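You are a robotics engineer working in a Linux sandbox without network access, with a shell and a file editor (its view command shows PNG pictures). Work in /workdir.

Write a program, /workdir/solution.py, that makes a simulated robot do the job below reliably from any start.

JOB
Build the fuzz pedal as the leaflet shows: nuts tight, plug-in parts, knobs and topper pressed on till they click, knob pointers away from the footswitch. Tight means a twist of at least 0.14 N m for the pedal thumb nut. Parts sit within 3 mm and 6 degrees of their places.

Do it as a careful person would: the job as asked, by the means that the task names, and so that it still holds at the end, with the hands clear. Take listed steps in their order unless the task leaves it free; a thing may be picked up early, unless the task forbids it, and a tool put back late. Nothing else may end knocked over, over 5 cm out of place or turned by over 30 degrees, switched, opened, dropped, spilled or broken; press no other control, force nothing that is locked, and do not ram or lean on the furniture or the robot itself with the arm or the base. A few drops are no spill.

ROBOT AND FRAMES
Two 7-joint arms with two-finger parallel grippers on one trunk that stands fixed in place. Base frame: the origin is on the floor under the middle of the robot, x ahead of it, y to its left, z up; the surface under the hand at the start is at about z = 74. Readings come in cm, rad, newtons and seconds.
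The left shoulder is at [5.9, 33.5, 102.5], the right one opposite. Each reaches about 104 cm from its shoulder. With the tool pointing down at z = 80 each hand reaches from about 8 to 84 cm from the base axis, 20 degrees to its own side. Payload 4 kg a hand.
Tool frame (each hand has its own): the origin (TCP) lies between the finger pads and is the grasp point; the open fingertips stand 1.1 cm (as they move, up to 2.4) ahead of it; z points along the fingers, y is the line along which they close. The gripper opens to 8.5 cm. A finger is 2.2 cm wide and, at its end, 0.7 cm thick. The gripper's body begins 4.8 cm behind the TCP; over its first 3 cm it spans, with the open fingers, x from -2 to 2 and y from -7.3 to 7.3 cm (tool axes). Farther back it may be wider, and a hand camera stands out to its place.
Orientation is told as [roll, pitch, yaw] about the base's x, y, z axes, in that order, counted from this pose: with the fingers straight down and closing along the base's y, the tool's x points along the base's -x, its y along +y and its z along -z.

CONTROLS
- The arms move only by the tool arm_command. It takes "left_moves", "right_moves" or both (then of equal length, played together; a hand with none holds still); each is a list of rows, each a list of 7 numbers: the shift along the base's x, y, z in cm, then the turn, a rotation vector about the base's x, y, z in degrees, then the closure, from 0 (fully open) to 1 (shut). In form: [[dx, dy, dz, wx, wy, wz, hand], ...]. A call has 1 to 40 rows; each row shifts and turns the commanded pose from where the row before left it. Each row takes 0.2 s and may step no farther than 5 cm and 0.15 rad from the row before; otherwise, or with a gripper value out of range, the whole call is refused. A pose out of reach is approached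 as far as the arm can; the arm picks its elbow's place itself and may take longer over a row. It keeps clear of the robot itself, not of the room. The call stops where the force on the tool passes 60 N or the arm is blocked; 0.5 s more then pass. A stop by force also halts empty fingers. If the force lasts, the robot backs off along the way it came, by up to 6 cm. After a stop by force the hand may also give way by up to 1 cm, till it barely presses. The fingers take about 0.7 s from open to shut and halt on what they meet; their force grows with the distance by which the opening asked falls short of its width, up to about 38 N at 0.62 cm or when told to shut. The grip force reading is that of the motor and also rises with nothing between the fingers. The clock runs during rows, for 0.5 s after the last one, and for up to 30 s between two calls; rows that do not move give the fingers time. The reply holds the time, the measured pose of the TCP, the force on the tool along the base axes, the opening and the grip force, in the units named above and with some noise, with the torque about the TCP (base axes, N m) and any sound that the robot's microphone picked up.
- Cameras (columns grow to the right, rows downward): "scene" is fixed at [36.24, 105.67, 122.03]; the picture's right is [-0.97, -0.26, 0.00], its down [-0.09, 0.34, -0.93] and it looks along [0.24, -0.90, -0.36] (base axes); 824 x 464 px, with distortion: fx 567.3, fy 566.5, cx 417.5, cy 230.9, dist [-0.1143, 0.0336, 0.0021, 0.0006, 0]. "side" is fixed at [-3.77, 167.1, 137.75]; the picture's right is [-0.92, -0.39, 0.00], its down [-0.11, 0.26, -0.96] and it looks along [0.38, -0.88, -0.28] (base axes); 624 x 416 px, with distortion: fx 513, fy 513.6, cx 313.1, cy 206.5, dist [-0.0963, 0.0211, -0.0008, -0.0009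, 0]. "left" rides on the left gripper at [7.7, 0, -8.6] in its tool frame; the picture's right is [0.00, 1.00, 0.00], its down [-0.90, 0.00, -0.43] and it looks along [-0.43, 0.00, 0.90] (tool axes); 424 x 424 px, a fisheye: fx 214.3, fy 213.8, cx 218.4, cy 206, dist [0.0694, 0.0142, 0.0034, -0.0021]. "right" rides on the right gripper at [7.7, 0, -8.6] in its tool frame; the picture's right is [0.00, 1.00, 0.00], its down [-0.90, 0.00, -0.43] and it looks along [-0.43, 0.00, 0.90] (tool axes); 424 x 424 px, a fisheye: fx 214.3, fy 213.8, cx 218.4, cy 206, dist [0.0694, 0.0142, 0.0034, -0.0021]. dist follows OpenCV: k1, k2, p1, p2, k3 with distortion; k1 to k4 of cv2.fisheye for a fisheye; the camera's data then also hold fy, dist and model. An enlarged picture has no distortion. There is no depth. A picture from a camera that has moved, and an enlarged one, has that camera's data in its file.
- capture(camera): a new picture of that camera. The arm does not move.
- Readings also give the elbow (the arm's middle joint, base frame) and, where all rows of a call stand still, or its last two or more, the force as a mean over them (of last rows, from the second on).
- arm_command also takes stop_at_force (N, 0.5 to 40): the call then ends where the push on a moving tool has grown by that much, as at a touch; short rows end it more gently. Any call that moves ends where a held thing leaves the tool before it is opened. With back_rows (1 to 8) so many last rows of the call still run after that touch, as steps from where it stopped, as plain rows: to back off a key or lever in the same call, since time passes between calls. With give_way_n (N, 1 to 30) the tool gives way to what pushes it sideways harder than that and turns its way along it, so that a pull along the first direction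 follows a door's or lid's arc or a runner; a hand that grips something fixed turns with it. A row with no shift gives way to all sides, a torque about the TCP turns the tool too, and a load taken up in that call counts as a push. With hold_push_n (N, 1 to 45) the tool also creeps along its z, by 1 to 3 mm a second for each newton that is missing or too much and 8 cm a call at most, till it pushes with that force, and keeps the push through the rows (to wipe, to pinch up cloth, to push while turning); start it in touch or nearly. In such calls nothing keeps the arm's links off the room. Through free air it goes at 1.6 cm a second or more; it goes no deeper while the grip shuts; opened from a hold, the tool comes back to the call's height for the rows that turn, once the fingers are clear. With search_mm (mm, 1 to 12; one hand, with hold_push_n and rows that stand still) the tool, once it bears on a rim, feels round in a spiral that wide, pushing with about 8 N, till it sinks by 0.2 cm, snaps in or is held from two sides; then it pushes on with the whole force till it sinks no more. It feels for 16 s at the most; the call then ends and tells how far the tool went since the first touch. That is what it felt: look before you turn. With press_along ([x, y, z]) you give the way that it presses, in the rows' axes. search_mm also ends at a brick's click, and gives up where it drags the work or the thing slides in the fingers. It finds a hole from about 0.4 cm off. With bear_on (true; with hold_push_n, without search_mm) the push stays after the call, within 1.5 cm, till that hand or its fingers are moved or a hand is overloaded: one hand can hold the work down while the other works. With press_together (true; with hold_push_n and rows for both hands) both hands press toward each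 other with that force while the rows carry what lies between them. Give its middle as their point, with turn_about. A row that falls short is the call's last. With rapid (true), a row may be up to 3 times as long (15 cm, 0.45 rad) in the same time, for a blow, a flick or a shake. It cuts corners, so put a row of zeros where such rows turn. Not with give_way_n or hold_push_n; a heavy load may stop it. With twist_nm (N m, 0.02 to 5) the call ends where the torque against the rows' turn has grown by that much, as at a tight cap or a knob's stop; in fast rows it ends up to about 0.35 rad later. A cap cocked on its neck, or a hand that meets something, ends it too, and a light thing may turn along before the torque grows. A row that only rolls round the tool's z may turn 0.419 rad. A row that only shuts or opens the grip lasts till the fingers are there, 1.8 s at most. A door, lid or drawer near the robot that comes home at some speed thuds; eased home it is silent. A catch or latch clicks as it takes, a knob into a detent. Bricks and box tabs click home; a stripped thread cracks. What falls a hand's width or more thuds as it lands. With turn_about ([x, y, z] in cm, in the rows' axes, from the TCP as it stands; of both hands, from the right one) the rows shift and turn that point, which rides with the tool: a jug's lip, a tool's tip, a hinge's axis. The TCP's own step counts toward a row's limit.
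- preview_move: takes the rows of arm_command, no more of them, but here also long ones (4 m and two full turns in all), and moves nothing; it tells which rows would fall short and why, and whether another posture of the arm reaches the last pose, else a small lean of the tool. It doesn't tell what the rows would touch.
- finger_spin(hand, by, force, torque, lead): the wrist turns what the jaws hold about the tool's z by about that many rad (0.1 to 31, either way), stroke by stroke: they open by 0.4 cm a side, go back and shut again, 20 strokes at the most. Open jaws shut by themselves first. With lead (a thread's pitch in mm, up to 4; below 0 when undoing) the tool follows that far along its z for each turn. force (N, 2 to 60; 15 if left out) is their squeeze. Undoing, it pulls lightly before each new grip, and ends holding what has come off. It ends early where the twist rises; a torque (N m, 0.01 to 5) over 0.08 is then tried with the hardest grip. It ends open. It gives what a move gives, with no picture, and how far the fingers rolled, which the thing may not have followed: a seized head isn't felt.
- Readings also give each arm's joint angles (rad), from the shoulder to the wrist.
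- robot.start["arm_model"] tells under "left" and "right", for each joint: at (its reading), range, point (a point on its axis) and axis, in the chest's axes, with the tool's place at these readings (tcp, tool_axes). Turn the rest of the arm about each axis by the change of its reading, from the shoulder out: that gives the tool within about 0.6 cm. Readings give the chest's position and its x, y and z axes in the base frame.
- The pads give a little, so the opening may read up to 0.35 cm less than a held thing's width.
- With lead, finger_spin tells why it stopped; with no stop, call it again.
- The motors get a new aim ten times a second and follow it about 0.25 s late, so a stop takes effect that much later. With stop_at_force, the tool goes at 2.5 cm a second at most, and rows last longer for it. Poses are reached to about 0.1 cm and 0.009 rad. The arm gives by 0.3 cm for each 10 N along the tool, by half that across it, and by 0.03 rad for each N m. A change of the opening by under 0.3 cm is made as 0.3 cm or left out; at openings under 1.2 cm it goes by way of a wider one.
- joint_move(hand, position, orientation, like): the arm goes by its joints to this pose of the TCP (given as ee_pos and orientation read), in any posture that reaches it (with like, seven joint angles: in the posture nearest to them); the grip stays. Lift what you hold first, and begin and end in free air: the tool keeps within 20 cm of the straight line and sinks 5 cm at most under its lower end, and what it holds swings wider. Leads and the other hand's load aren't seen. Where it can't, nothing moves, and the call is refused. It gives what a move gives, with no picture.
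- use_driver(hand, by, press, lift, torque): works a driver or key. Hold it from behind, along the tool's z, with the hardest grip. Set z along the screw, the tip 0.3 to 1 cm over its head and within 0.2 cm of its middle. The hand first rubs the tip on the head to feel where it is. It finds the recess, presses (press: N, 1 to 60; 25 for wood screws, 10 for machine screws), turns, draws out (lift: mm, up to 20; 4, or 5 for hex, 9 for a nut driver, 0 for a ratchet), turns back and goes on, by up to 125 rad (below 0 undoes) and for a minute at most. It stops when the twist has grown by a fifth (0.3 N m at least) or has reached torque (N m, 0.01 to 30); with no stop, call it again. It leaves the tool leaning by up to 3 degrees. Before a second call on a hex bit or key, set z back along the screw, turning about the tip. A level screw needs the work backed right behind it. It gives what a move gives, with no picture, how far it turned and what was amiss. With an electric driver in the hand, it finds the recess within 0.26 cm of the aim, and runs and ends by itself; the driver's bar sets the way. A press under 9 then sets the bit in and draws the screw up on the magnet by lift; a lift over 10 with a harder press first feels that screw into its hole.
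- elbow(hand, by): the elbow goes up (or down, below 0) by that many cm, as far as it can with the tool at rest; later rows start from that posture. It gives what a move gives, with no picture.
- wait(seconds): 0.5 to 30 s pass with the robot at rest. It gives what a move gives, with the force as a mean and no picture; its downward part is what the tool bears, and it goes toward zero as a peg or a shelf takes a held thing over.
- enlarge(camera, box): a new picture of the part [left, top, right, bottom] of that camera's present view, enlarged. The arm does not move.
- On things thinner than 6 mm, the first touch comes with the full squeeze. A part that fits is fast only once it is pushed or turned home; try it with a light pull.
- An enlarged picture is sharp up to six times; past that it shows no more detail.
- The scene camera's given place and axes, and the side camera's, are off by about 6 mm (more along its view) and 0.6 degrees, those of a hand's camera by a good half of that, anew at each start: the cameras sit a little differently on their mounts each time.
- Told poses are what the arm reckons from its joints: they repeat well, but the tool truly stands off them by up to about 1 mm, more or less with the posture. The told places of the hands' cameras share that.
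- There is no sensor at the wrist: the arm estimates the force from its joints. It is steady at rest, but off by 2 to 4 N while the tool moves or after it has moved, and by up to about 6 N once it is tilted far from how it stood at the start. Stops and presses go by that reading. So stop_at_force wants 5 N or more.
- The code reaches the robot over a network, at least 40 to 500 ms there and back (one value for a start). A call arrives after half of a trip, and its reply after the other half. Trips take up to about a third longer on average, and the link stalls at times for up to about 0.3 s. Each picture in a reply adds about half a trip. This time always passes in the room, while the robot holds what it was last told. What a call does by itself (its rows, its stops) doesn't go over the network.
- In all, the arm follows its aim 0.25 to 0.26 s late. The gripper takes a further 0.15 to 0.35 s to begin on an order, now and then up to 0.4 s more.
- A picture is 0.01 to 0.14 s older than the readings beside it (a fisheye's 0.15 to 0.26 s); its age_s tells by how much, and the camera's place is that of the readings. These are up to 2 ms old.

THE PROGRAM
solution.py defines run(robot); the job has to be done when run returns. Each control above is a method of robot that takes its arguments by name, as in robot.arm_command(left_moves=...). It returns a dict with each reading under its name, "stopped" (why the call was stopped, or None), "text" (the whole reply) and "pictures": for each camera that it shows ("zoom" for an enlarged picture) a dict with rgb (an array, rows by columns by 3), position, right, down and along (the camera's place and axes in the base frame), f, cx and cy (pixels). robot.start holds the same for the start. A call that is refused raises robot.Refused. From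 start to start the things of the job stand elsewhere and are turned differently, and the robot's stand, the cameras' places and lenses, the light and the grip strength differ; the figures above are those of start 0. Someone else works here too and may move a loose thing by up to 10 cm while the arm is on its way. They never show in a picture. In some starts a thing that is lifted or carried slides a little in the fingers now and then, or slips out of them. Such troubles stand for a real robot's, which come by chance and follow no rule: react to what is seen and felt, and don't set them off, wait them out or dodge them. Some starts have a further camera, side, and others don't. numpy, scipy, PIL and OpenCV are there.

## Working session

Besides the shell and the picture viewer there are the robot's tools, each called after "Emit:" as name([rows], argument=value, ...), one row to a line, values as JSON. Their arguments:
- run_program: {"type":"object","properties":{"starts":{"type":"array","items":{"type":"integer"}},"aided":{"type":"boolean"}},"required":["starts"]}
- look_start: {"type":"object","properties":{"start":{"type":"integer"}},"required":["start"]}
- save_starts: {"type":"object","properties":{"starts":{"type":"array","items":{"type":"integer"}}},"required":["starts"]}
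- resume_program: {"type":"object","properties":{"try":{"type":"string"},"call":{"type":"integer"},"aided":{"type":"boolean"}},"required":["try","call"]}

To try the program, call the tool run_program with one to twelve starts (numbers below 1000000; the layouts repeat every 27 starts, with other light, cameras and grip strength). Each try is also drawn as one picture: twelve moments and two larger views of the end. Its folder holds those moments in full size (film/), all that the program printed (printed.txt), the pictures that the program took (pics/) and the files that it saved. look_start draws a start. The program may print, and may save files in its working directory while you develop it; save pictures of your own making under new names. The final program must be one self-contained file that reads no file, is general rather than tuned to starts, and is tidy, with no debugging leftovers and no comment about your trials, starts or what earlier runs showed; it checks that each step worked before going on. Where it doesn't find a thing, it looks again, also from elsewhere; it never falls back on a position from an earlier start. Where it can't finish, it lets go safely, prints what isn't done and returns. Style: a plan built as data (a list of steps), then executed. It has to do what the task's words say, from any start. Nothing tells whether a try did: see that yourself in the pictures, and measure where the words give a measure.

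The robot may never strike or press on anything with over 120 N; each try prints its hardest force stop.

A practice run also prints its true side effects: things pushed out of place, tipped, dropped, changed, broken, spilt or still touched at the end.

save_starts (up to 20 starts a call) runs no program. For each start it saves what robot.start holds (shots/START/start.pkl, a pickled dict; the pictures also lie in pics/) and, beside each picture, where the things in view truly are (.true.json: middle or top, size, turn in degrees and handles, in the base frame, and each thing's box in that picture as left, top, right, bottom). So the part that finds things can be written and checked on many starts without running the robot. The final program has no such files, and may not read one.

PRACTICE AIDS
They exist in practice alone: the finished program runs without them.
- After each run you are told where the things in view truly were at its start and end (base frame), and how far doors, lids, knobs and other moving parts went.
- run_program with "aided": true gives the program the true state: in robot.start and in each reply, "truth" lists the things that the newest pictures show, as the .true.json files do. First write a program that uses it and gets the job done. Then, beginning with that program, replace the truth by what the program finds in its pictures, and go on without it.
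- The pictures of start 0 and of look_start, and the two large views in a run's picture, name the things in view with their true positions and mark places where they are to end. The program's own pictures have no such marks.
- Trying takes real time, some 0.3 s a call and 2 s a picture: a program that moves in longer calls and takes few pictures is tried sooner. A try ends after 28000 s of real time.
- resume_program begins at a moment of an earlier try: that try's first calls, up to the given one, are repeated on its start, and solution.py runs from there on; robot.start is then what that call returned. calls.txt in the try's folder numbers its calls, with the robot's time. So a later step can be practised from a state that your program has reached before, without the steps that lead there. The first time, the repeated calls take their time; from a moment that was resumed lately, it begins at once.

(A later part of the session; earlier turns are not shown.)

Emit:
run_program(starts=[1,2,3,4], aided=true)

```text
start 1: the program ran to its end; ended at 2196 s after 832 calls; force stops 0; side effects: none; picture: runs/022_start1/film.png
truly, at the start (base frame, cm): pedal base middle [72.5, -12.5, 78.3], turned -90.0 degrees; board spacer middle [72.5, 37.9, 74.6], turned 140.0 degrees; board spacer middle [59.3, 33.1, 74.6], turned -89.0 degrees; board spacer middle [54.3, 18.2, 75.7], turned -134.0 degrees; board spacer middle [53.9, -7.5, 75.7], turned 99.0 degrees; fuzz circuit board middle [74.0, 4.5, 78.3], turned -90.0 degrees; block battery middle [82.8, -45.6, 75.9], turned -105.0 degrees; pedal wall frame middle [73.5, -30.0, 77.1], turned -90.0 degrees; pedal face plate middle [74.0, 20.5, 77.3], turned -90.0 degrees; germanium transistor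 middle [56.5, -4.0, 75.6], turned 19.0 degrees; germanium transistor middle [54.6, -34.2, 75.6], turned -17.0 degrees; clipping module middle [51.7, -24.2, 75.1], turned 146.0 degrees; pedal thumb nut middle [59.2, 7.7, 75.7], turned 26.0 degrees; pedal thumb nut middle [60.6, -12.1, 75.7], turned -37.0 degrees; pedal thumb nut middle [56.2, 12.8, 75.7], turned 131.0 degrees; pedal thumb nut middle [53.2, 0.6, 75.7], turned -53.0 degrees
truly, at the end (base frame, cm): pedal base middle [72.5, -12.5, 78.3], turned -90.0 degrees; board spacer middle [65.5, -17.5, 76.8], turned 8.0 degrees; board spacer middle [65.5, -7.5, 76.8], turned 54.0 degrees; board spacer middle [79.5, -17.5, 76.8], turned 148.0 degrees; board spacer middle [79.5, -7.5, 76.8], turned 101.0 degrees; fuzz circuit board middle [72.4, -12.5, 79.7], turned -90.0 degrees; block battery middle [82.8, -45.6, 75.9], turned -105.0 degrees; pedal wall frame middle [73.5, -30.0, 77.1], turned -90.0 degrees; pedal face plate middle [74.0, 20.5, 77.3], turned -90.0 degrees; germanium transistor middle [58.7, 22.1, 75.6], turned 90.0 degrees; germanium transistor middle [59.3, -38.5, 75.6], turned 90.0 degrees; clipping module middle [73.0, -12.6, 78.6], turned 90.0 degrees; pedal thumb nut middle [59.2, 7.7, 75.7], turned 26.0 degrees; pedal thumb nut middle [60.6, -12.1, 75.7], turned -37.0 degrees; pedal thumb nut middle [56.2, 12.8, 75.7], turned 131.0 degrees; pedal thumb nut middle [53.3, 0.6, 75.7], turned -53.0 degrees
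Trying to lay the spacer: the left hand was stopped on its way: stopped in row 9 (left hand): the held thing left the tool; the commanded pose is now the measured one.
Trying to lay the spacer: the spacer is no longer where it was.
Trying to press the transistor: the transistor does not come to lie the right way.
Trying to press the transistor: the transistor does not come to lie the right way.
Trying to press the transistor: the transistor does not come to lie the right way.
Trying to press the transistor: the transistor does not come to lie the right way.
Trying to press the transistor: the transistor does not come to lie the right way.
Not done from 7 press the transistor

start 2: the program ran to its end; ended at 1819 s after 682 calls; force stops 0; side effects: none; picture: runs/022_start2/film.png
truly, at the start (base frame, cm): pedal base middle [72.5, -2.5, 78.3], turned -90.0 degrees; board spacer middle [62.5, 30.3, 75.7], turned -176.0 degrees; board spacer middle [74.5, 41.9, 74.6], turned 172.0 degrees; board spacer middle [57.5, 24.9, 75.7], turned -90.0 degrees; board spacer middle [61.6, 0.0, 75.7], turned -127.0 degrees; fuzz circuit board middle [74.0, 14.5, 78.3], turned -90.0 degrees; block battery middle [52.5, -27.0, 75.8], turned -135.0 degrees; pedal wall frame middle [74.4, -27.3, 77.1], turned 91.0 degrees; pedal face plate middle [74.0, 30.5, 77.3], turned -90.0 degrees; germanium transistor middle [60.8, 15.8, 75.6], turned 20.0 degrees; germanium transistor middle [59.0, 11.7, 75.6], turned 111.0 degrees; clipping module middle [56.3, -7.0, 75.7], turned -179.0 degrees; pedal thumb nut middle [59.5, 7.8, 75.7], turned 85.0 degrees; pedal thumb nut middle [65.2, -13.4, 75.7], turned 112.0 degrees; pedal thumb nut middle [55.9, 20.5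, 75.7], turned -157.0 degrees; pedal thumb nut middle [62.0, 21.0, 75.7], turned 127.0 degrees
truly, at the end (base frame, cm): pedal base middle [72.5, -2.5, 78.3], turned -90.0 degrees; board spacer middle [65.5, 2.4, 76.8], turned 57.0 degrees; board spacer middle [65.5, -7.6, 76.8], turned 38.0 degrees; board spacer middle [79.5, -7.5, 76.8], turned -57.0 degrees; board spacer middle [79.5, 2.5, 76.8], turned -160.0 degrees; fuzz circuit board middle [72.6, -2.6, 79.7], turned -90.0 degrees; block battery middle [52.5, -27.0, 75.8], turned -134.0 degrees; pedal wall frame middle [74.4, -27.3, 77.1], turned 91.0 degrees; pedal face plate middle [74.0, 30.5, 77.3], turned -90.0 degrees; germanium transistor middle [59.4, 26.8, 75.6], turned 90.0 degrees; germanium transistor middle [59.2, 35.3, 75.6], turned -90.0 degrees; clipping module middle [73.2, -2.6, 78.6], turned 90.0 degrees; pedal thumb nut middle [59.5, 7.8, 75.7], turned 85.0 degrees; pedal thumb nut middle [65.2, -13.4, 75.7], turned 112.0 degrees; pedal thumb nut middle [55.9, 20.5, 75.7], turned -157.0 degrees; pedal thumb nut middle [62.0, 21.0, 75.7], turned 127.0 degrees
Trying to press the transistor: the transistor is no longer where it was.
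Trying to press the transistor: the transistor does not come to lie the right way.
Trying to press the transistor: the transistor does not come to lie the right way.
Trying to press the transistor: the transistor does not come to lie the right way.
Trying to press the transistor: the transistor does not come to lie the right way.
Not done from 7 press the transistor

start 3: the program ran to its end; ended at 1865 s after 731 calls; force stops 0; side effects: none; picture: runs/022_start3/film.png
truly, at the start (base frame, cm): pedal base middle [72.5, -7.5, 78.3], turned -90.0 degrees; board spacer middle [55.3, 31.3, 75.7], turned 115.0 degrees; board spacer middle [58.5, 34.0, 74.6], turned 81.0 degrees; board spacer middle [54.8, 20.2, 75.7], turned 116.0 degrees; board spacer middle [55.9, 14.6, 75.7], turned -94.0 degrees; fuzz circuit board middle [74.0, 9.5, 78.3], turned -90.0 degrees; block battery middle [60.8, -30.4, 75.9], turned 26.0 degrees; pedal wall frame middle [73.5, -25.0, 77.1], turned -90.0 degrees; pedal face plate middle [74.0, 25.5, 77.3], turned -90.0 degrees; germanium transistor middle [60.4, 15.7, 75.6], turned -40.0 degrees; germanium transistor middle [61.8, -2.5, 75.6], turned 102.0 degrees; clipping module middle [62.0, 4.3, 75.7], turned -107.0 degrees; pedal thumb nut middle [52.0, 13.6, 74.6], turned 25.0 degrees; pedal thumb nut middle [61.6, 11.4, 75.7], turned 23.0 degrees; pedal thumb nut middle [50.2, 5.4, 74.6], turned 22.0 degrees; pedal thumb nut middle [57.8, 2.7, 75.7], turned -73.0 degrees
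truly, at the end (base frame, cm): pedal base middle [72.5, -7.5, 78.3], turned -90.0 degrees; board spacer middle [65.5, -2.6, 76.8], turned 35.0 degrees; board spacer middle [65.5, -12.6, 76.8], turned -95.0 degrees; board spacer middle [79.5, -12.6, 76.8], turned 111.0 degrees; board spacer middle [79.5, -2.5, 76.8], turned -65.0 degrees; fuzz circuit board middle [72.5, -7.6, 79.7], turned -90.0 degrees; block battery middle [60.8, -30.4, 75.9], turned 26.0 degrees; pedal wall frame middle [73.5, -25.0, 77.1], turned -90.0 degrees; pedal face plate middle [74.0, 25.5, 77.3], turned -90.0 degrees; germanium transistor middle [58.8, 17.5, 75.6], turned -90.0 degrees; germanium transistor middle [58.9, 23.5, 75.6], turned 90.0 degrees; clipping module middle [73.1, -7.5, 78.6], turned 90.0 degrees; pedal thumb nut middle [52.0, 13.6, 74.6], turned 25.0 degrees; pedal thumb nut middle [61.6, 11.4, 75.7], turned 23.0 degrees; pedal thumb nut middle [50.2, 5.4, 74.6], turned 22.0 degrees; pedal thumb nut middle [57.8, 2.7, 75.7], turned -73.0 degrees
Trying to press the transistor: the transistor does not come to lie the right way.
Trying to press the transistor: the transistor does not come to lie the right way.
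Trying to press the transistor: the transistor does not come to lie the right way.
Trying to press the transistor: the transistor does not come to lie the right way.
Trying to press the transistor: the transistor does not come to lie the right way.
Not done from 7 press the transistor

start 4: the program ran to its end; ended at 2066 s after 730 calls; force stops 0; side effects: none; picture: runs/022_start4/film.png
truly, at the start (base frame, cm): pedal base middle [72.5, 2.5, 78.3], turned -90.0 degrees; board spacer middle [63.2, 35.8, 75.7], turned 135.0 degrees; board spacer middle [63.7, 48.7, 74.6], turned -109.0 degrees; board spacer middle [59.1, 30.6, 75.7], turned 175.0 degrees; board spacer middle [62.6, 15.2, 75.7], turned 50.0 degrees; fuzz circuit board middle [74.0, 19.5, 78.3], turned -90.0 degrees; block battery middle [76.7, -28.6, 75.9], turned -98.0 degrees; pedal wall frame middle [73.5, -15.0, 77.1], turned -90.0 degrees; pedal face plate middle [74.0, 35.5, 77.3], turned -90.0 degrees; germanium transistor middle [58.6, -3.3, 75.6], turned -47.0 degrees; germanium transistor middle [53.0, 6.8, 75.6], turned -51.0 degrees; clipping module middle [51.9, -7.8, 74.7], turned 89.0 degrees; pedal thumb nut middle [63.2, 21.2, 75.7], turned 35.0 degrees; pedal thumb nut middle [57.3, 4.2, 75.7], turned 7.0 degrees; pedal thumb nut middle [53.1, 0.8, 75.7], turned 44.0 degrees; pedal thumb nut middle [57.3, 8.7, 75.7], turned -144.0 degrees
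truly, at the end (base frame, cm): pedal base middle [72.5, 2.5, 78.3], turned -90.0 degrees; board spacer middle [65.5, 7.4, 76.8], turned 1.0 degrees; board spacer middle [65.5, -2.5, 76.8], turned 134.0 degrees; board spacer middle [79.5, -2.5, 76.8], turned -149.0 degrees; board spacer middle [79.5, 7.5, 76.8], turned 164.0 degrees; fuzz circuit board middle [72.5, 2.5, 79.7], turned -90.0 degrees; block battery middle [76.7, -28.6, 75.9], turned -98.0 degrees; pedal wall frame middle [73.5, -15.0, 77.1], turned -90.0 degrees; pedal face plate middle [74.0, 35.5, 77.3], turned -90.0 degrees; germanium transistor middle [59.4, 29.1, 75.6], turned 91.0 degrees; germanium transistor middle [59.3, 37.1, 75.6], turned -90.0 degrees; clipping module middle [73.1, 2.5, 78.6], turned 90.0 degrees; pedal thumb nut middle [63.2, 21.2, 75.7], turned 35.0 degrees; pedal thumb nut middle [57.3, 4.2, 75.7], turned 7.0 degrees; pedal thumb nut middle [53.1, 0.8, 75.7], turned 44.0 degrees; pedal thumb nut middle [57.3, 8.7, 75.7], turned -144.0 degrees
Trying to press the transistor: the transistor does not come to lie the right way.
Trying to press the transistor: the transistor does not come to lie the right way.
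Trying to press the transistor: the transistor does not come to lie the right way.
Trying to press the transistor: the transistor does not come to lie the right way.
Trying to press the transistor: the transistor does not come to lie the right way.
Not done from 7 press the transistor
```

```bash
cd /workdir; for s in 1 2 3 4; do echo "-- $s"; grep "^STATE\|^STOCK\|^!!" runs/022_start$s/dev.txt | cut -c1-120 | tr '\n' ';' | cut -c1-700; echo; grep "^PICK trans" runs/022_start$s/dev.txt | head -4 | cut -c1-170; done; sed -n '/step 1 lay/,/step 5/p' runs/022_start1/dev.txt | grep -B6 -A22 "left the tool" | head -50 | cut -c1-200
```

```text
-- 1
STATE 1 call 14 real 22 cpu 1;STOCK call 141 lacking [];STATE S141 call 141 real 325 cpu 44;STATE 2 call 159 real 362 cpu 47;STATE 3 call 178 real 409 cpu 49;!! Trying to lay the spacer: the left hand was stopped on its way: stopped in row 9 (left hand): the held thing left the;STOCK call 223 lacking [];STATE S223 call 223 real 516 cpu 61;!! Trying to lay the spacer: the spacer is no longer where it was.;STOCK call 277 lacking [];STATE S277 call 277 real 682 cpu 96;STATE 4 call 298 real 745 cpu 98;STATE 5 call 316 real 798 cpu 100;STATE 6 call 338 real 862 cpu 102;STATE 7 call 365 real 1041 cpu 113;!! Trying to press the transistor: the transistor does not come to lie the right way.;!! Tryin

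PICK transistor [56.679 -4.282 75.607] t90 l c0.0 -71/0>0/0 (0.00,0.30) w0.95 -> [59.    22.    75.757] t90
PICK transistor [58.995 22.008 75.607] t90 l c0.0 1/0>0/0 (0.00,0.30) w0.95 -> [59.    22.    75.757] t90
PICK transistor [58.958 22.038 75.607] t90 l c0.0 0/0>0/0 (0.00,0.30) w0.95 -> [59.    22.    75.757] t90
PICK transistor [58.944 22.003 75.607] t90 l c0.0 0/0>0/0 (0.00,0.30) w0.95 -> [59.    22.    75.757] t90
-- 2
STATE 1 call 14 real 21 cpu 1;STOCK call 136 lacking [];STATE S136 call 136 real 310 cpu 47;STATE 2 call 155 real 351 cpu 49;STATE 3 call 175 real 397 cpu 51;STATE 4 call 194 real 454 cpu 53;STATE 5 call 213 real 518 cpu 55;STATE 6 call 234 real 603 cpu 57;STATE 7 call 257 real 738 cpu 58;!! Trying to press the transistor: the transistor is no longer where it was.;STOCK call 311 lacking [];STATE S311 call 311 real 952 cpu 127;!! Trying to press the transistor: the transistor does not come to lie the right way.;!! Trying to press the transistor: the transistor does not come to lie the right way.;!! Trying to press the transistor: the transistor does not come to lie the right way.;!! Trying to

PICK transistor [59.194 11.557 75.6  ] t90 l c0.0 -35/0>0/0 (0.00,0.30) w0.95 -> [59.5  27.   75.75] t90
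PICK transistor [59.456 27.08  75.6  ] t90 l c0.0 1/0>0/0 (0.00,0.30) w0.95 -> [59.5  27.   75.75] t90
PICK transistor [60.547 15.659 75.6  ] t90 l c0.0 33/0>-120/0 (0.00,0.30) w0.95 -> [59.5  27.   75.75] t90
PICK transistor [59.571 26.901 75.6  ] t90 l c0.0 60/0>0/0 (0.00,0.30) w0.95 -> [59.5  27.   75.75] t90
-- 3
STATE 1 call 14 real 20 cpu 1;STOCK call 139 lacking [];STATE S139 call 139 real 312 cpu 55;STATE 2 call 157 real 347 cpu 57;STATE 3 call 174 real 380 cpu 59;STATE 4 call 197 real 457 cpu 61;STATE 5 call 217 real 521 cpu 63;STATE 6 call 236 real 589 cpu 65;STATE 7 call 262 real 740 cpu 67;!! Trying to press the transistor: the transistor does not come to lie the right way.;!! Trying to press the transistor: the transistor does not come to lie the right way.;!! Trying to press the transistor: the transistor does not come to lie the right way.;!! Trying to press the transistor: the transistor does not come to lie the right way.;!! Trying to press the transistor: the transistor does not come to

PICK transistor [62.032 -2.56  75.607] t90 l c0.0 -22/0>0/0 (0.00,0.30) w0.95 -> [59.    23.5   75.757] t90
PICK transistor [59.19  23.597 75.607] t90 l c0.0 0/0>0/0 (0.00,0.30) w0.95 -> [59.    23.5   75.757] t90
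PICK transistor [59.104 23.457 75.607] t90 l c0.0 0/0>0/0 (0.00,0.30) w0.95 -> [59.    23.5   75.757] t90
PICK transistor [59.178 23.485 75.607] t90 l c0.0 0/0>0/0 (0.00,0.30) w0.95 -> [59.    23.5   75.757] t90
-- 4
STATE 1 call 14 real 23 cpu 1;STOCK call 138 lacking [];STATE S138 call 138 real 346 cpu 53;STATE 2 call 158 real 399 cpu 55;STATE 3 call 177 real 453 cpu 57;STATE 4 call 196 real 527 cpu 60;STATE 5 call 214 real 573 cpu 62;STATE 6 call 233 real 633 cpu 64;STATE 7 call 259 real 797 cpu 65;!! Trying to press the transistor: the transistor does not come to lie the right way.;!! Trying to press the transistor: the transistor does not come to lie the right way.;!! Trying to press the transistor: the transistor does not come to lie the right way.;!! Trying to press the transistor: the transistor does not come to lie the right way.;!! Trying to press the transistor: the transistor does not come to

PICK transistor [58.42  -3.46  75.604] t90 l c0.1 -137/0>0/0 (0.30,0.30) w0.95 -> [59.5   28.5   75.754] t90
PICK transistor [59.423 28.553 75.604] t90 l c0.0 -1/0>0/0 (0.00,0.30) w0.95 -> [59.5   28.5   75.754] t90
PICK transistor [59.456 28.587 75.604] t90 l c0.0 1/0>0/0 (0.00,0.30) w0.95 -> [59.5   29.    75.754] t90
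PICK transistor [59.425 29.041 75.604] t90 l c0.0 0/0>0/0 (0.00,0.30) w0.95 -> [59.5   29.    75.754] t90
  181 fit confirm spacer 0.96 n103 d [ 0.004 -0.012  0.   ] r [-0. -0. -0.] at [59.331 33.06  74.597]
  182 t365 steady<take_hold l [59.08 32.87 79.01] F [-0.6 -0.4  0.7] w 2.37 
  183 t367 steady<take_hold l [59.3  32.84 79.03] F [0.5 1.2 1.3] w 2.37 
  184 t369 descend<take_hold l [59.31 32.86 76.71] F [-0.8  0.  -0.2] w 2.37 
  185 t370 set_opening<take_hold l [59.32 32.86 76.76] F [-0.7  0.   0.2] w 1.41 
  186 t372 pick_up<_rpick l [59.25 32.9  79.32] F [-0.6 -0.1 -0.8] w 1.41 
  187 t374 travel<sight_seat l [61.92 14.52 87.91] F [0.6 0.8 0.5] w 0.0 heard: thud stopped in row 9 (left hand): the held thing left the tool; the commanded pose is now the measured one
!! Trying to lay the spacer: the left hand was stopped on its way: stopped in row 9 (left hand): the held thing left the tool; the commanded pose is now the measured one.
  188 t375 set_opening<let_go l [61.89 14.52 87.94] F [-0.4 -0.5  0.8] w 1.28 
  189 t377 let_go<free_hands l [61.9  14.53 90.4 ] F [ 0.9 -0.5  0. ] w 1.28 
  190 t380 travel<pictures l [56.62 23.28 85.63] F [-0.1 -0.1 -0.7] w 1.28 
  192 t384 travel<pictures l [52.51 11.18 85.67] F [-0.8  0.3  0.2] w 1.28 
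  194 t387 travel<pictures l [63.05 14.26 85.62] F [-1.3  0.8  0.6] w 1.28 
  191 rec [61.9 14.7]  0.0s
  196 t390 travel<photograph l [52.27 41.15 96.65] F [-0.2 -0.1 -0.2] w 1.28 
  198 t394 travel<photograph l [73.24 41.43 96.66] F [-0.4 -0.6  1.3] w 1.28 
  200 t397 travel<photograph l [73.23 21.87 96.73] F [-0.5  1.   0.7] w 1.28 
  202 t400 travel<photograph l [52.22 22.16 96.65] F [ 0.4 -0.5  0.1] w 1.28 
  204 t403 travel<photograph l [52.93  2.66 96.65] F [-0.7  0.1  0.1] w 1.28 
  206 t406 travel<photograph l [73.59  2.05 96.66] F [-0.6 -0.4 -0.2] w 1.28 
  208 t411 travel<photograph l [ 46.    45.58 100.51] F [-2.2 -1.4  1.2] w 1.28 
  209 t413 travel<photograph r [ 51.64 -41.05  96.19] F [-1.6  0.3  0.1] w 2.0 
  211 t416 travel<photograph r [ 72.52 -41.31  96.24] F [-2.9  0.1 -0.1] w 2.0 
  213 t419 travel<photograph r [ 72.55 -21.87  96.19] F [-0.5  0.   0.1] w 2.0 
  215 t422 travel<photograph r [ 51.65 -22.23  96.2 ] F [0.5 0.2 0.6] w 2.0 
  217 t430 travel<pictures r [ 45.63 -45.47 100.45] F [-0.4  1.9  0.4] w 2.0 
  218 t432 travel<pictures l [53.43 29.93 85.65] F [-0.5  0.4  0.5] w 1.28 
  220 t435 travel<pictures l [50.82 17.5  85.69] F [-0.1  0.4 -0.4] w 1.28 
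  222 t438 travel<pictures l [60.84 21.86 85.75] F [-0.8 -0.7 -0.2] w 1.28 
  219 rec [59.8 22.1] spacer 0.86 t89; 0.6s
```

```bash
cd /workdir && ls && wc -l src/*.py
```

```text
anch.pkl
build.py
d1.py
d2.py
dv.py
e1.py
e2.py
e3.py
e4.py
e5.py
explib.py
full.py
fv.py
g.py
kin.py
lib.py
m1.py
m2.py
m3.py
m4.py
m5.py
mk.py
mkres.py
mounts.pkl
mx.py
off.py
pics
r1.py
r2.py
rec.py
rect.py
ref.pkl
runs
shots
solution.py
src
start0
t1.py
t10.py
t11.py
t12.py
t13.py
t14.py
t15.py
t16.py
t17.py
t18.py
t19.py
t2.py
t20.py
t21.py
t22.py
t23.py
t3.py
t4.py
t5.py
t6.py
t7.py
t8.py
t9.py
tile.py
truth.py
   97 src/p00_head.py
  145 src/p10_shapes.py
  160 src/p15_models.py
  177 src/p20_fit.py
  109 src/p22_recognise.py
  118 src/p24_survey.py
  237 src/p30_hands.py
  229 src/p40_bench.py
  259 src/p50_grasps.py
  157 src/p60_handler.py
  313 src/p70_builder.py
 2001 total
```

```bash
cd /workdir && cat src/p00_head.py src/p10_shapes.py src/p15_models.py
```

```text
"""Builds the fuzz pedal of the leaflet with two arms and their hand cameras.

Lengths are in cm and angles in rad. A pose is a 4 x 4 matrix. A part's own z points up as it
sits in the pedal; the pedal's own x points from the footswitch to the knobs.
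"""
import itertools
from contextlib import suppress
from dataclasses import dataclass
from functools import cache, cached_property

import cv2
import numpy as np
from scipy import ndimage
from scipy.spatial.transform import Rotation

X, Y, Z = np.eye(3)
DEG = np.pi / 180


# ---------------------------------------------------------------------------- poses

def unit(v):
    v = np.asarray(v, float)
    return v / np.maximum(np.linalg.norm(v, axis=-1, keepdims=True), 1e-9)


def rot(vector):
    return cv2.Rodrigues(np.asarray(vector, float))[0]


def rotvec(matrix):
    return Rotation.from_matrix(matrix[:3, :3]).as_rotvec()


def pose(position=(0, 0, 0), axes=None):
    out = np.eye(4)
    out[:3, 3] = position
    if axes is not None:
        out[:3, :3] = axes
    return out


def inv(T):
    return pose(-T[:3, :3].T @ T[:3, 3], T[:3, :3].T)


def at(T, points):
    return np.asarray(points, float) @ T[:3, :3].T + T[:3, 3]


def shifted(T, shift):
    return pose(T[:3, 3] + shift, T[:3, :3])


def turned(T, vector, about):
    R = rot(vector)
    return pose(about + R @ (T[:3, 3] - about), R @ T[:3, :3])


def angle(a, b):
    return float(np.arccos(np.clip(unit(a) @ unit(b), -1, 1)))


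def turn_between(a, b):
    """The shortest turn that takes direction a to direction b, as a rotation vector."""
    axis = np.cross(a, b)
    if np.linalg.norm(axis) < 1e-8:
        axis = np.cross(a, X if abs(unit(a)[0]) < 0.9 else Y)
    return unit(axis) * angle(a, b)


def heading(yaw):
    return np.array([np.cos(yaw), np.sin(yaw), 0.0])


def yaw_of(v):
    return float(np.arctan2(v[1], v[0]))


def wrap(a):
    return (a + np.pi) % (2 * np.pi) - np.pi


def flat(v):
    return np.array([v[0], v[1], 0.0])


def level(T):
    return pose(T[:3, 3], rot(turn_between(T[:3, 2], Z)) @ T[:3, :3])


def gap(a, b):
    return float(np.linalg.norm(a[:3, 3] - b[:3, 3]))


def swivel(a, b):
    return float(np.linalg.norm(rotvec(inv(a) @ b)))

# ---------------------------------------------------------------------------- shapes

class Ring:
    """A circle on a face that looks up (side 1) or down (side -1)."""

    def __init__(self, radius, z, xy=(0, 0), side=1):
        self.radius, self.middle, self.side = radius, np.array([*xy, z], float), side

    def edges(self, eye, step):
        if (eye[2] - self.middle[2]) * self.side < 0.1 * np.linalg.norm(eye - self.middle):
            return []
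        out, along = circle(self.radius, step)
        return [(self.middle + self.radius * out, along)]


class Stroke:
    """A straight line on a face with the given normal, or seen from all sides."""

    def __init__(self, a, b, normal=None):
        self.a, self.b, self.normal = np.array(a, float), np.array(b, float), normal

    def edges(self, eye, step):
        if self.normal is not None and unit(eye - self.a) @ self.normal < 0.1:
            return []
        return [line(self.a, self.b, step)]


class Cone:
    """An upright cylinder or blunt cone; rims tells which of (lower, upper) rim make an edge."""

    def __init__(self, radius, z0, z1, xy=(0, 0), top=None, rims=(True, True), sides=True):
        self.radii = (radius, radius if top is None else top)
        self.z, self.xy, self.rims, self.sides = (z0, z1), np.array([*xy, 0.0]), rims, sides

    def edges(self, eye, step):
        rel = eye - self.xy
        slope = (self.radii[0] - self.radii[1]) / (self.z[1] - self.z[0])
        reach = self.radii[0] - slope * (rel[2] - self.z[0])
        found = []
        for radius, z, side, wanted in zip(self.radii, self.z, (-1, 1), self.rims):
            if wanted:
                out, along = circle(radius, step)
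                seen = (out @ rel > reach) | ((rel[2] - z) * side > 0)
                found.append((self.xy + radius * out[seen] + z * Z, along[seen]))
        if self.sides and np.hypot(*rel[:2]) > abs(reach):
            for sign in (-1, 1):
                out = heading(yaw_of(rel) + sign * np.arccos(reach / np.hypot(*rel[:2])))
                found.append(line(*(self.xy + r * out + z * Z for r, z in zip(self.radii, self.z)), step))
        return found

    def hides(self, points, eye, grow):
        p, d = points - self.xy, eye - points
        radius = (max(self.radii) if grow > 0 else min(self.radii)) + grow
        a = np.maximum((d[:, :2] ** 2).sum(1), 1e-9)
        mid = -(p[:, :2] * d[:, :2]).sum(1) / a
        square = mid ** 2 - ((p[:, :2] ** 2).sum(1) - radius ** 2) / a
        half = np.sqrt(np.maximum(square, 0))
        t = (np.array([[self.z[0] - grow], [self.z[1] + grow]]) - p[:, 2]) / (d[:, 2] + 1e-9)
        return np.maximum(np.maximum(mid - half, t.min(0)), 0) < np.minimum(np.minimum(mid + half, t.max(0)), 1)

    def skin(self, step):
        rows = []
        for s in np.linspace(0, 1, int((self.z[1] - self.z[0]) / step) + 2):
            radius = self.radii[0] + s * (self.radii[1] - self.radii[0])
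            rows.append(self.xy + radius * circle(radius, step)[0] + (self.z[0] + s * (self.z[1] - self.z[0])) * Z)
        return np.concatenate(rows + [[self.xy + z * Z for z in self.z]])


class Box:
    """A block along the axes; skip names the faces (axis, end) whose edges are not looked for."""

    def __init__(self, xs, ys, zs, skip=()):
        self.ends = np.sort(np.array([xs, ys, zs], float), axis=1).T
        self.skip = skip

    def edges(self, eye, step):
        facing = [eye < self.ends[0], eye > self.ends[1]]
        found = []
        for (i, j), a, b in itertools.product([(0, 1), (0, 2), (1, 2)], (0, 1), (0, 1)):
            if (facing[a][i] or facing[b][j]) and (i, a) not in self.skip and (j, b) not in self.skip:
                ends = self.ends.copy()
                ends[:, i], ends[:, j] = self.ends[a, i], self.ends[b, j]
                found.append(line(*ends, step))
        return found

    def hides(self, points, eye, grow):
        t = ((self.ends + [[-grow], [grow]])[:, None] - points) / (eye - points + 1e-9)
        return np.maximum(t.min(0).max(1), 0) < np.minimum(t.max(0).min(1), 1)

    def skin(self, step):
        grids = [np.linspace(a, b, int((b - a) / step) + 2) for a, b in self.ends.T]
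        points = np.stack(np.meshgrid(*grids), -1).reshape(-1, 3)
        return points[np.isclose(points[:, None], self.ends).any((1, 2))]


def circle(radius, step):
    a = np.linspace(0, 2 * np.pi, max(10, int(2 * np.pi * radius / step)), endpoint=False)
    return np.stack([np.cos(a), np.sin(a), 0 * a], 1), np.stack([-np.sin(a), np.cos(a), 0 * a], 1)


def line(a, b, step):
    length = np.linalg.norm(b - a)
    count = max(1, int(length / max(step, np.sqrt(length * step) / 4)))
    s = (np.arange(count) + 0.5) / count
    return a + s[:, None] * (b - a), np.tile((b - a) / length, (count, 1))


class Shape:
    """Solids that have edges and hide things, marks that only have edges, and plain bulk.

    Hints are edges whose place is known only roughly.
    """

    def __init__(self, solids=(), marks=(), bulk=(), hints=(), step=0.1):
        self.drawn, self.solid, self.hints, self.step = [*solids, *marks], [*solids, *bulk], list(hints), step

    @cached_property
    def skin(self):
        return np.concatenate([solid.skin(0.35) for solid in self.solid])

    @cached_property
    def corners(self):
        """For each solid, points whose hull it is."""
        return [solid.skin(0.3 if isinstance(solid, Cone) else 99) for solid in self.solid]

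    @cached_property
    def radius(self):
        return float(np.linalg.norm(self.skin, axis=1).max())

    def hides(self, points, eye, grow):
        hidden = np.zeros(len(points), bool)
        for solid in self.solid:
            hidden |= solid.hides(points, eye, grow)
        return hidden

    def edges(self, eye, rough=False):
        items, step = (self.drawn + self.hints, 2 * self.step) if rough else (self.drawn, self.step)
        found = [e for item in items for e in item.edges(eye, step)]
        if not found:
            return np.zeros((0, 3)), np.zeros((0, 3))
        points, along = (np.concatenate(column) for column in zip(*found))
        seen = ~self.hides(points, eye, -0.015)
        return points[seen], along[seen]


# ---------------------------------------------------------------------------- the gripper

PAD_HALF = 1.1
FULL_OPENING = 8.53


def tip_of(opening):
    """How far the fingertips stand ahead of the TCP; they swing on links 5.75 cm long."""
    return float(np.sqrt(5.75 ** 2 - (opening / 2 - 0.57) ** 2) - 3.3)


def gripper_boxes(opening):
    tip, inner = tip_of(opening), opening / 2
    boxes = [Box((-2, 2), (-4.2, 4.2), (-4.8, -10)), Box((-3.8, 3.8), (-3.8, 3.8), (-9.8, -20)),
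             Box((-5.6, -3), (-1.7, 1.7), (-8, -12.2)), Box((6, 8.8), (-1.4, 1.4), (-8.4, -12)),
             Box((3, 9.8), (-1.4, 1.4), (-9.6, -13)), Box((0, 7.7), (-4.6, 4.6), (-13.8, -17)),
             Box((-4.8, 4.8), (-4.8, 4.8), (-20, -36))]
    for s in (-1, 1):
        boxes += [Box((-PAD_HALF, PAD_HALF), (s * inner, s * (inner + 0.68)), (tip, tip - 3.8)),
                  Box((-0.85, 0.85), (s * (inner + 0.6), s * (inner + 1.35)), (tip - 0.65, tip - 3.8)),
                  Box((-1.4, 1.4), (s * (inner + 0.1), s * (inner + 2.2)), (tip - 3.7, tip - 5)),
                  Box((-1.7, 1.7), (s * (inner + 0.1), s * (inner + 3.5)), (tip - 4.4, tip - 6.5)),
                  Box((-2, 2), (s * min(inner + 0.05, 1.5), s * (6.4 + opening / 8)), (tip - 6, -10))]
    return boxes


def gripper_shape(opening):
    shape = Shape()
    shape.solid = gripper_boxes(opening)[7:] + gripper_boxes(opening)[:1]
    return shape


def pad_marks(opening):
    """The lines of the two finger pads that the hand's camera sees."""
    tip, marks = tip_of(opening), []
    for s in (-1, 1):
        y = s * opening / 2
        marks += [Stroke((x, y + s * d, tip - 3.6), (x, y + s * d, tip - 0.7)) for x, d in ((1.1, 0.149), (1.1, 0.657), (-1.1, 0))]
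        marks += [Stroke((1.1, y + s * 0.25, tip - 3.747), (1.1, y + s * 0.6, tip - 3.747)),
                  Stroke((1, y + s * 0.05, tip - 0.194), (1, y + s * 0.55, tip - 0.194))]
    return Shape(marks=marks, step=0.015)


# ---------------------------------------------------------------------------- the parts

POSTS = [(7, 5), (7, -5), (-7, 5), (-7, -5)]
POTS = [(3.6, 3.4), (3.6, 0), (3.6, -3.4)]
SOCKETS = [(0.6, 4.2), (0.6, -4.2)]
MODULE_SOCKET, CRADLE, FOOTSWITCH = (0.6, 0), (-2.6, 0), (-5.8, 0)
BOARD_TOP, FACE_TOP, POST_TOP = 1.36, 4.2, 5.3
UNDERSIDE = [(2, 0)]


@dataclass(eq=False)
class Kind:
    """A sort of part. same lists the half turns that leave it as it was; round ones also spin freely."""
    name: str
    shape: Shape
    colours: tuple
    same: tuple = ()
    round: bool = False


def spacer_shape():
    return Shape([Cone(0.7, -0.6, 0.6)], [Ring(0.3, 0.6), Ring(0.3, -0.6, side=-1)])


def nut_shape():
    return Shape([Cone(1.035, -0.3, 0.6), Cone(0.645, -0.6, -0.3, rims=(True, False))],
                 [Ring(0.28, 0.6), Ring(0.28, -0.6, side=-1)])


def transistor_shape():
    legs = [Stroke((*xy, -0.68), (*xy, -1.08)) for xy in 0.2 * circle(0.2, 1)[0][::2, :2]]
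    return Shape([Cone(0.45, -0.49, 0.575, rims=(False, True)), Cone(0.51, -0.6, -0.49, sides=False)],
                 hints=legs, step=0.06)


def module_shape():
    pins = [Stroke((0, y, -0.7), (0, y, -1.12)) for y in np.linspace(-0.7, 0.7, 8)]
    return Shape([Box((-0.59, 0.59), (-1.09, 1.09), (-0.64, 0.64))], hints=pins, step=0.08)


def battery_shape():
    band = []
    for y, s in itertools.product((-0.65, 0.65), (-1, 1)):
        band += [Stroke((-1.2, y, s * 0.85), (1.2, y, s * 0.85), s * Z), Stroke((s * 1.3, y, -0.75), (s * 1.3, y, 0.75), s * X)]
    return Shape([Box((-1.265, 1.265), (-2.37, 2.37), (-0.815, 0.815))], band)


def knob_shape():
    return Shape([Cone(1.08, -0.9, 0.88, top=0.97)], [Ring(0.33, -0.9, side=-1)])


def base_shape():
    posts = [Cone(0.24, 0.3, 5.15, xy, rims=(False, False)) for xy in POSTS]
    return Shape([Box((-8.5, 8.5), (-6.5, 6.5), (-0.3, 0), UNDERSIDE)] + posts,
                 bulk=[Cone(0.2, 5.1, POST_TOP, xy) for xy in POSTS], step=0.12)


def board_shape():
    (m, _), (c, _), (f, _), z = MODULE_SOCKET, CRADLE, FOOTSWITCH, BOARD_TOP
    solids = [Box((-8.1, 8.1), (-6.1, 6.1), (z - 0.16, z), UNDERSIDE), Box((f - 0.9, f + 0.9), (-0.9, 0.9), (z, z + 1.8)),
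              Box((m - 0.6, m + 0.6), (-1.1, 1.1), (z, z + 0.6), UNDERSIDE),
              Cone(0.5, z + 3.4, z + 4.4, FOOTSWITCH, rims=(False, False))]
    solids += [Cone(0.6, z, z + 0.6, xy, rims=(False, True), sides=False) for xy in SOCKETS]
    solids += [Cone(0.85, z, z + 1.3, xy, rims=(False, True), sides=False) for xy in POTS]
    solids += [Cone(0.3, z + 3.1, z + 4.15, xy, rims=(False, False)) for xy in POTS]
    marks = [Ring(0.3, z, xy) for xy in POSTS] + [Ring(0.3, z + 0.6, xy) for xy in SOCKETS]
    bulk = [Cone(0.35, z + 1.3, z + 3.1, xy) for xy in POTS] + [Cone(0.6, z + 1.8, z + 3.4, FOOTSWITCH)]
    for s in (-1, 1):
        bulk += [Box((c - 1.6, c + 1.6), (s * 2.5, s * 2.7), (z, z + 0.6))]
        bulk += [Box((c + t * 1.4, c + t * 1.6), (s * 0.8, s * 2.7), (z, z + 0.6)) for t in (-1, 1)]
    return Shape(solids, marks, bulk, step=0.12)


def frame_shape():
    walls, marks = [], []
    for s in (-1, 1):
        walls += [Box((-8.5, 8.5), (s * 6.25, s * 6.5), (0, 4)), Box((s * 8.25, s * 8.5), (-6.5, 6.5), (0, 4)),
                  Box((-1.8, 1.8), (s * 6.5, s * 6.75), (1.3, 2.7))]
        for x, y, z, inward in ((8.5, 6.5, 4, 0), (8.25, 6.25, 4, 0), (8.5, 6.5, 0, -1), (8.25, 6.25, 0, 1)):
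            marks += [Stroke((-x, s * y, z), (x, s * y, z), -s * inward * Y if inward else Z),
                      Stroke((s * x, -y, z), (s * x, y, z), -s * inward * X if inward else Z)]
    return Shape(marks=marks, bulk=walls, step=0.12)


def face_shape():
    z = FACE_TOP
    holes = [Ring(0.3, z, xy) for xy in POSTS] + [Ring(0.45, z, xy) for xy in POTS] + [Ring(0.7, z, FOOTSWITCH)]
    handle = [Box((0.15, 0.85), (-3.8, 3.8), (z + 1.7, z + 2.4))] + [Cone(0.35, z, z + 1.7, (0.5, y)) for y in (-3.5, 3.5)]
    return Shape([Box((-8.5, 8.5), (-6.5, 6.5), (z - 0.2, z), UNDERSIDE)], holes, handle, step=0.12)


SPACER = Kind("spacer", spacer_shape(), ("pale",), (X,), True)
NUT = Kind("thumb nut", nut_shape(), ("gold",), (), True)
TRANSISTOR = Kind("transistor", transistor_shape(), (), (), True)
MODULE = Kind("module", module_shape(), ("red",), (Z,))
BATTERY = Kind("battery", battery_shape(), ("gold", "dark"), (X, Y, Z))
TOPPER = Kind("topper", Shape([Cone(1.25, -0.6, 0.6, top=1.12)], [Ring(0.54, -0.6, side=-1)]), (), (), True)
BLACK_KNOB, TEAL_KNOB, RED_KNOB = (Kind(f"{name} knob", knob_shape(), (colour,), (), True)
                                   for name, colour in (("black", "dark"), ("teal", "teal"), ("red", "red")))
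BASE = Kind("base", base_shape(), ("dark",), (Z,))
BOARD = Kind("circuit board", board_shape(), ("green",))
FRAME = Kind("wall frame", frame_shape(), ("orange",), (Z,))
FACE = Kind("face plate", face_shape(), ("pale",))
HOLDER = Kind("holder", Shape([Box((-1.5, 1.5), (-6.3, 6.3), (0, 0.8), UNDERSIDE)], step=0.12), ("dark",), (Z,))
RESTS = Kind("rests", Shape(bulk=[Box((-8.6, 8.6), (-4.2, 4.2), (0, 0.95))]), ())
MAT = Kind("mat", Shape(bulk=[Box((-16, 16), (-38, 38), (-1.1, 0))]), ("blue",))
KNOBS = [BLACK_KNOB, TEAL_KNOB, RED_KNOB]
SMALL_KINDS = [SPACER, NUT, *KNOBS, TOPPER, TRANSISTOR, MODULE, BATTERY]

# The big parts: half their length and width, and the height of their origin over the mat as they lie ready.
PLATES = {BASE: ((8.5, 6.5), 1.08), BOARD: ((8.1, 6.1), 1.07 - BOARD_TOP), FRAME: ((8.5, 6.5), 0.0),
          FACE: ((8.5, 6.5), 1.2 - FACE_TOP), HOLDER: ((1.5, 6.3), 0.0)}

# Pins and legs, as corner points, and how far the axis of a tapered part dips when it lies on its side.
PRONGS = {TRANSISTOR: [Cone(0.27, -1.1, -0.6).skin(0.3)], MODULE: [Box((-0.2, 0.2), (-0.78, 0.78), (-1.15, -0.64)).skin(0.3)]}
TAPER = {TOPPER: 0.108, **{knob: 0.06 for knob in KNOBS}}
```

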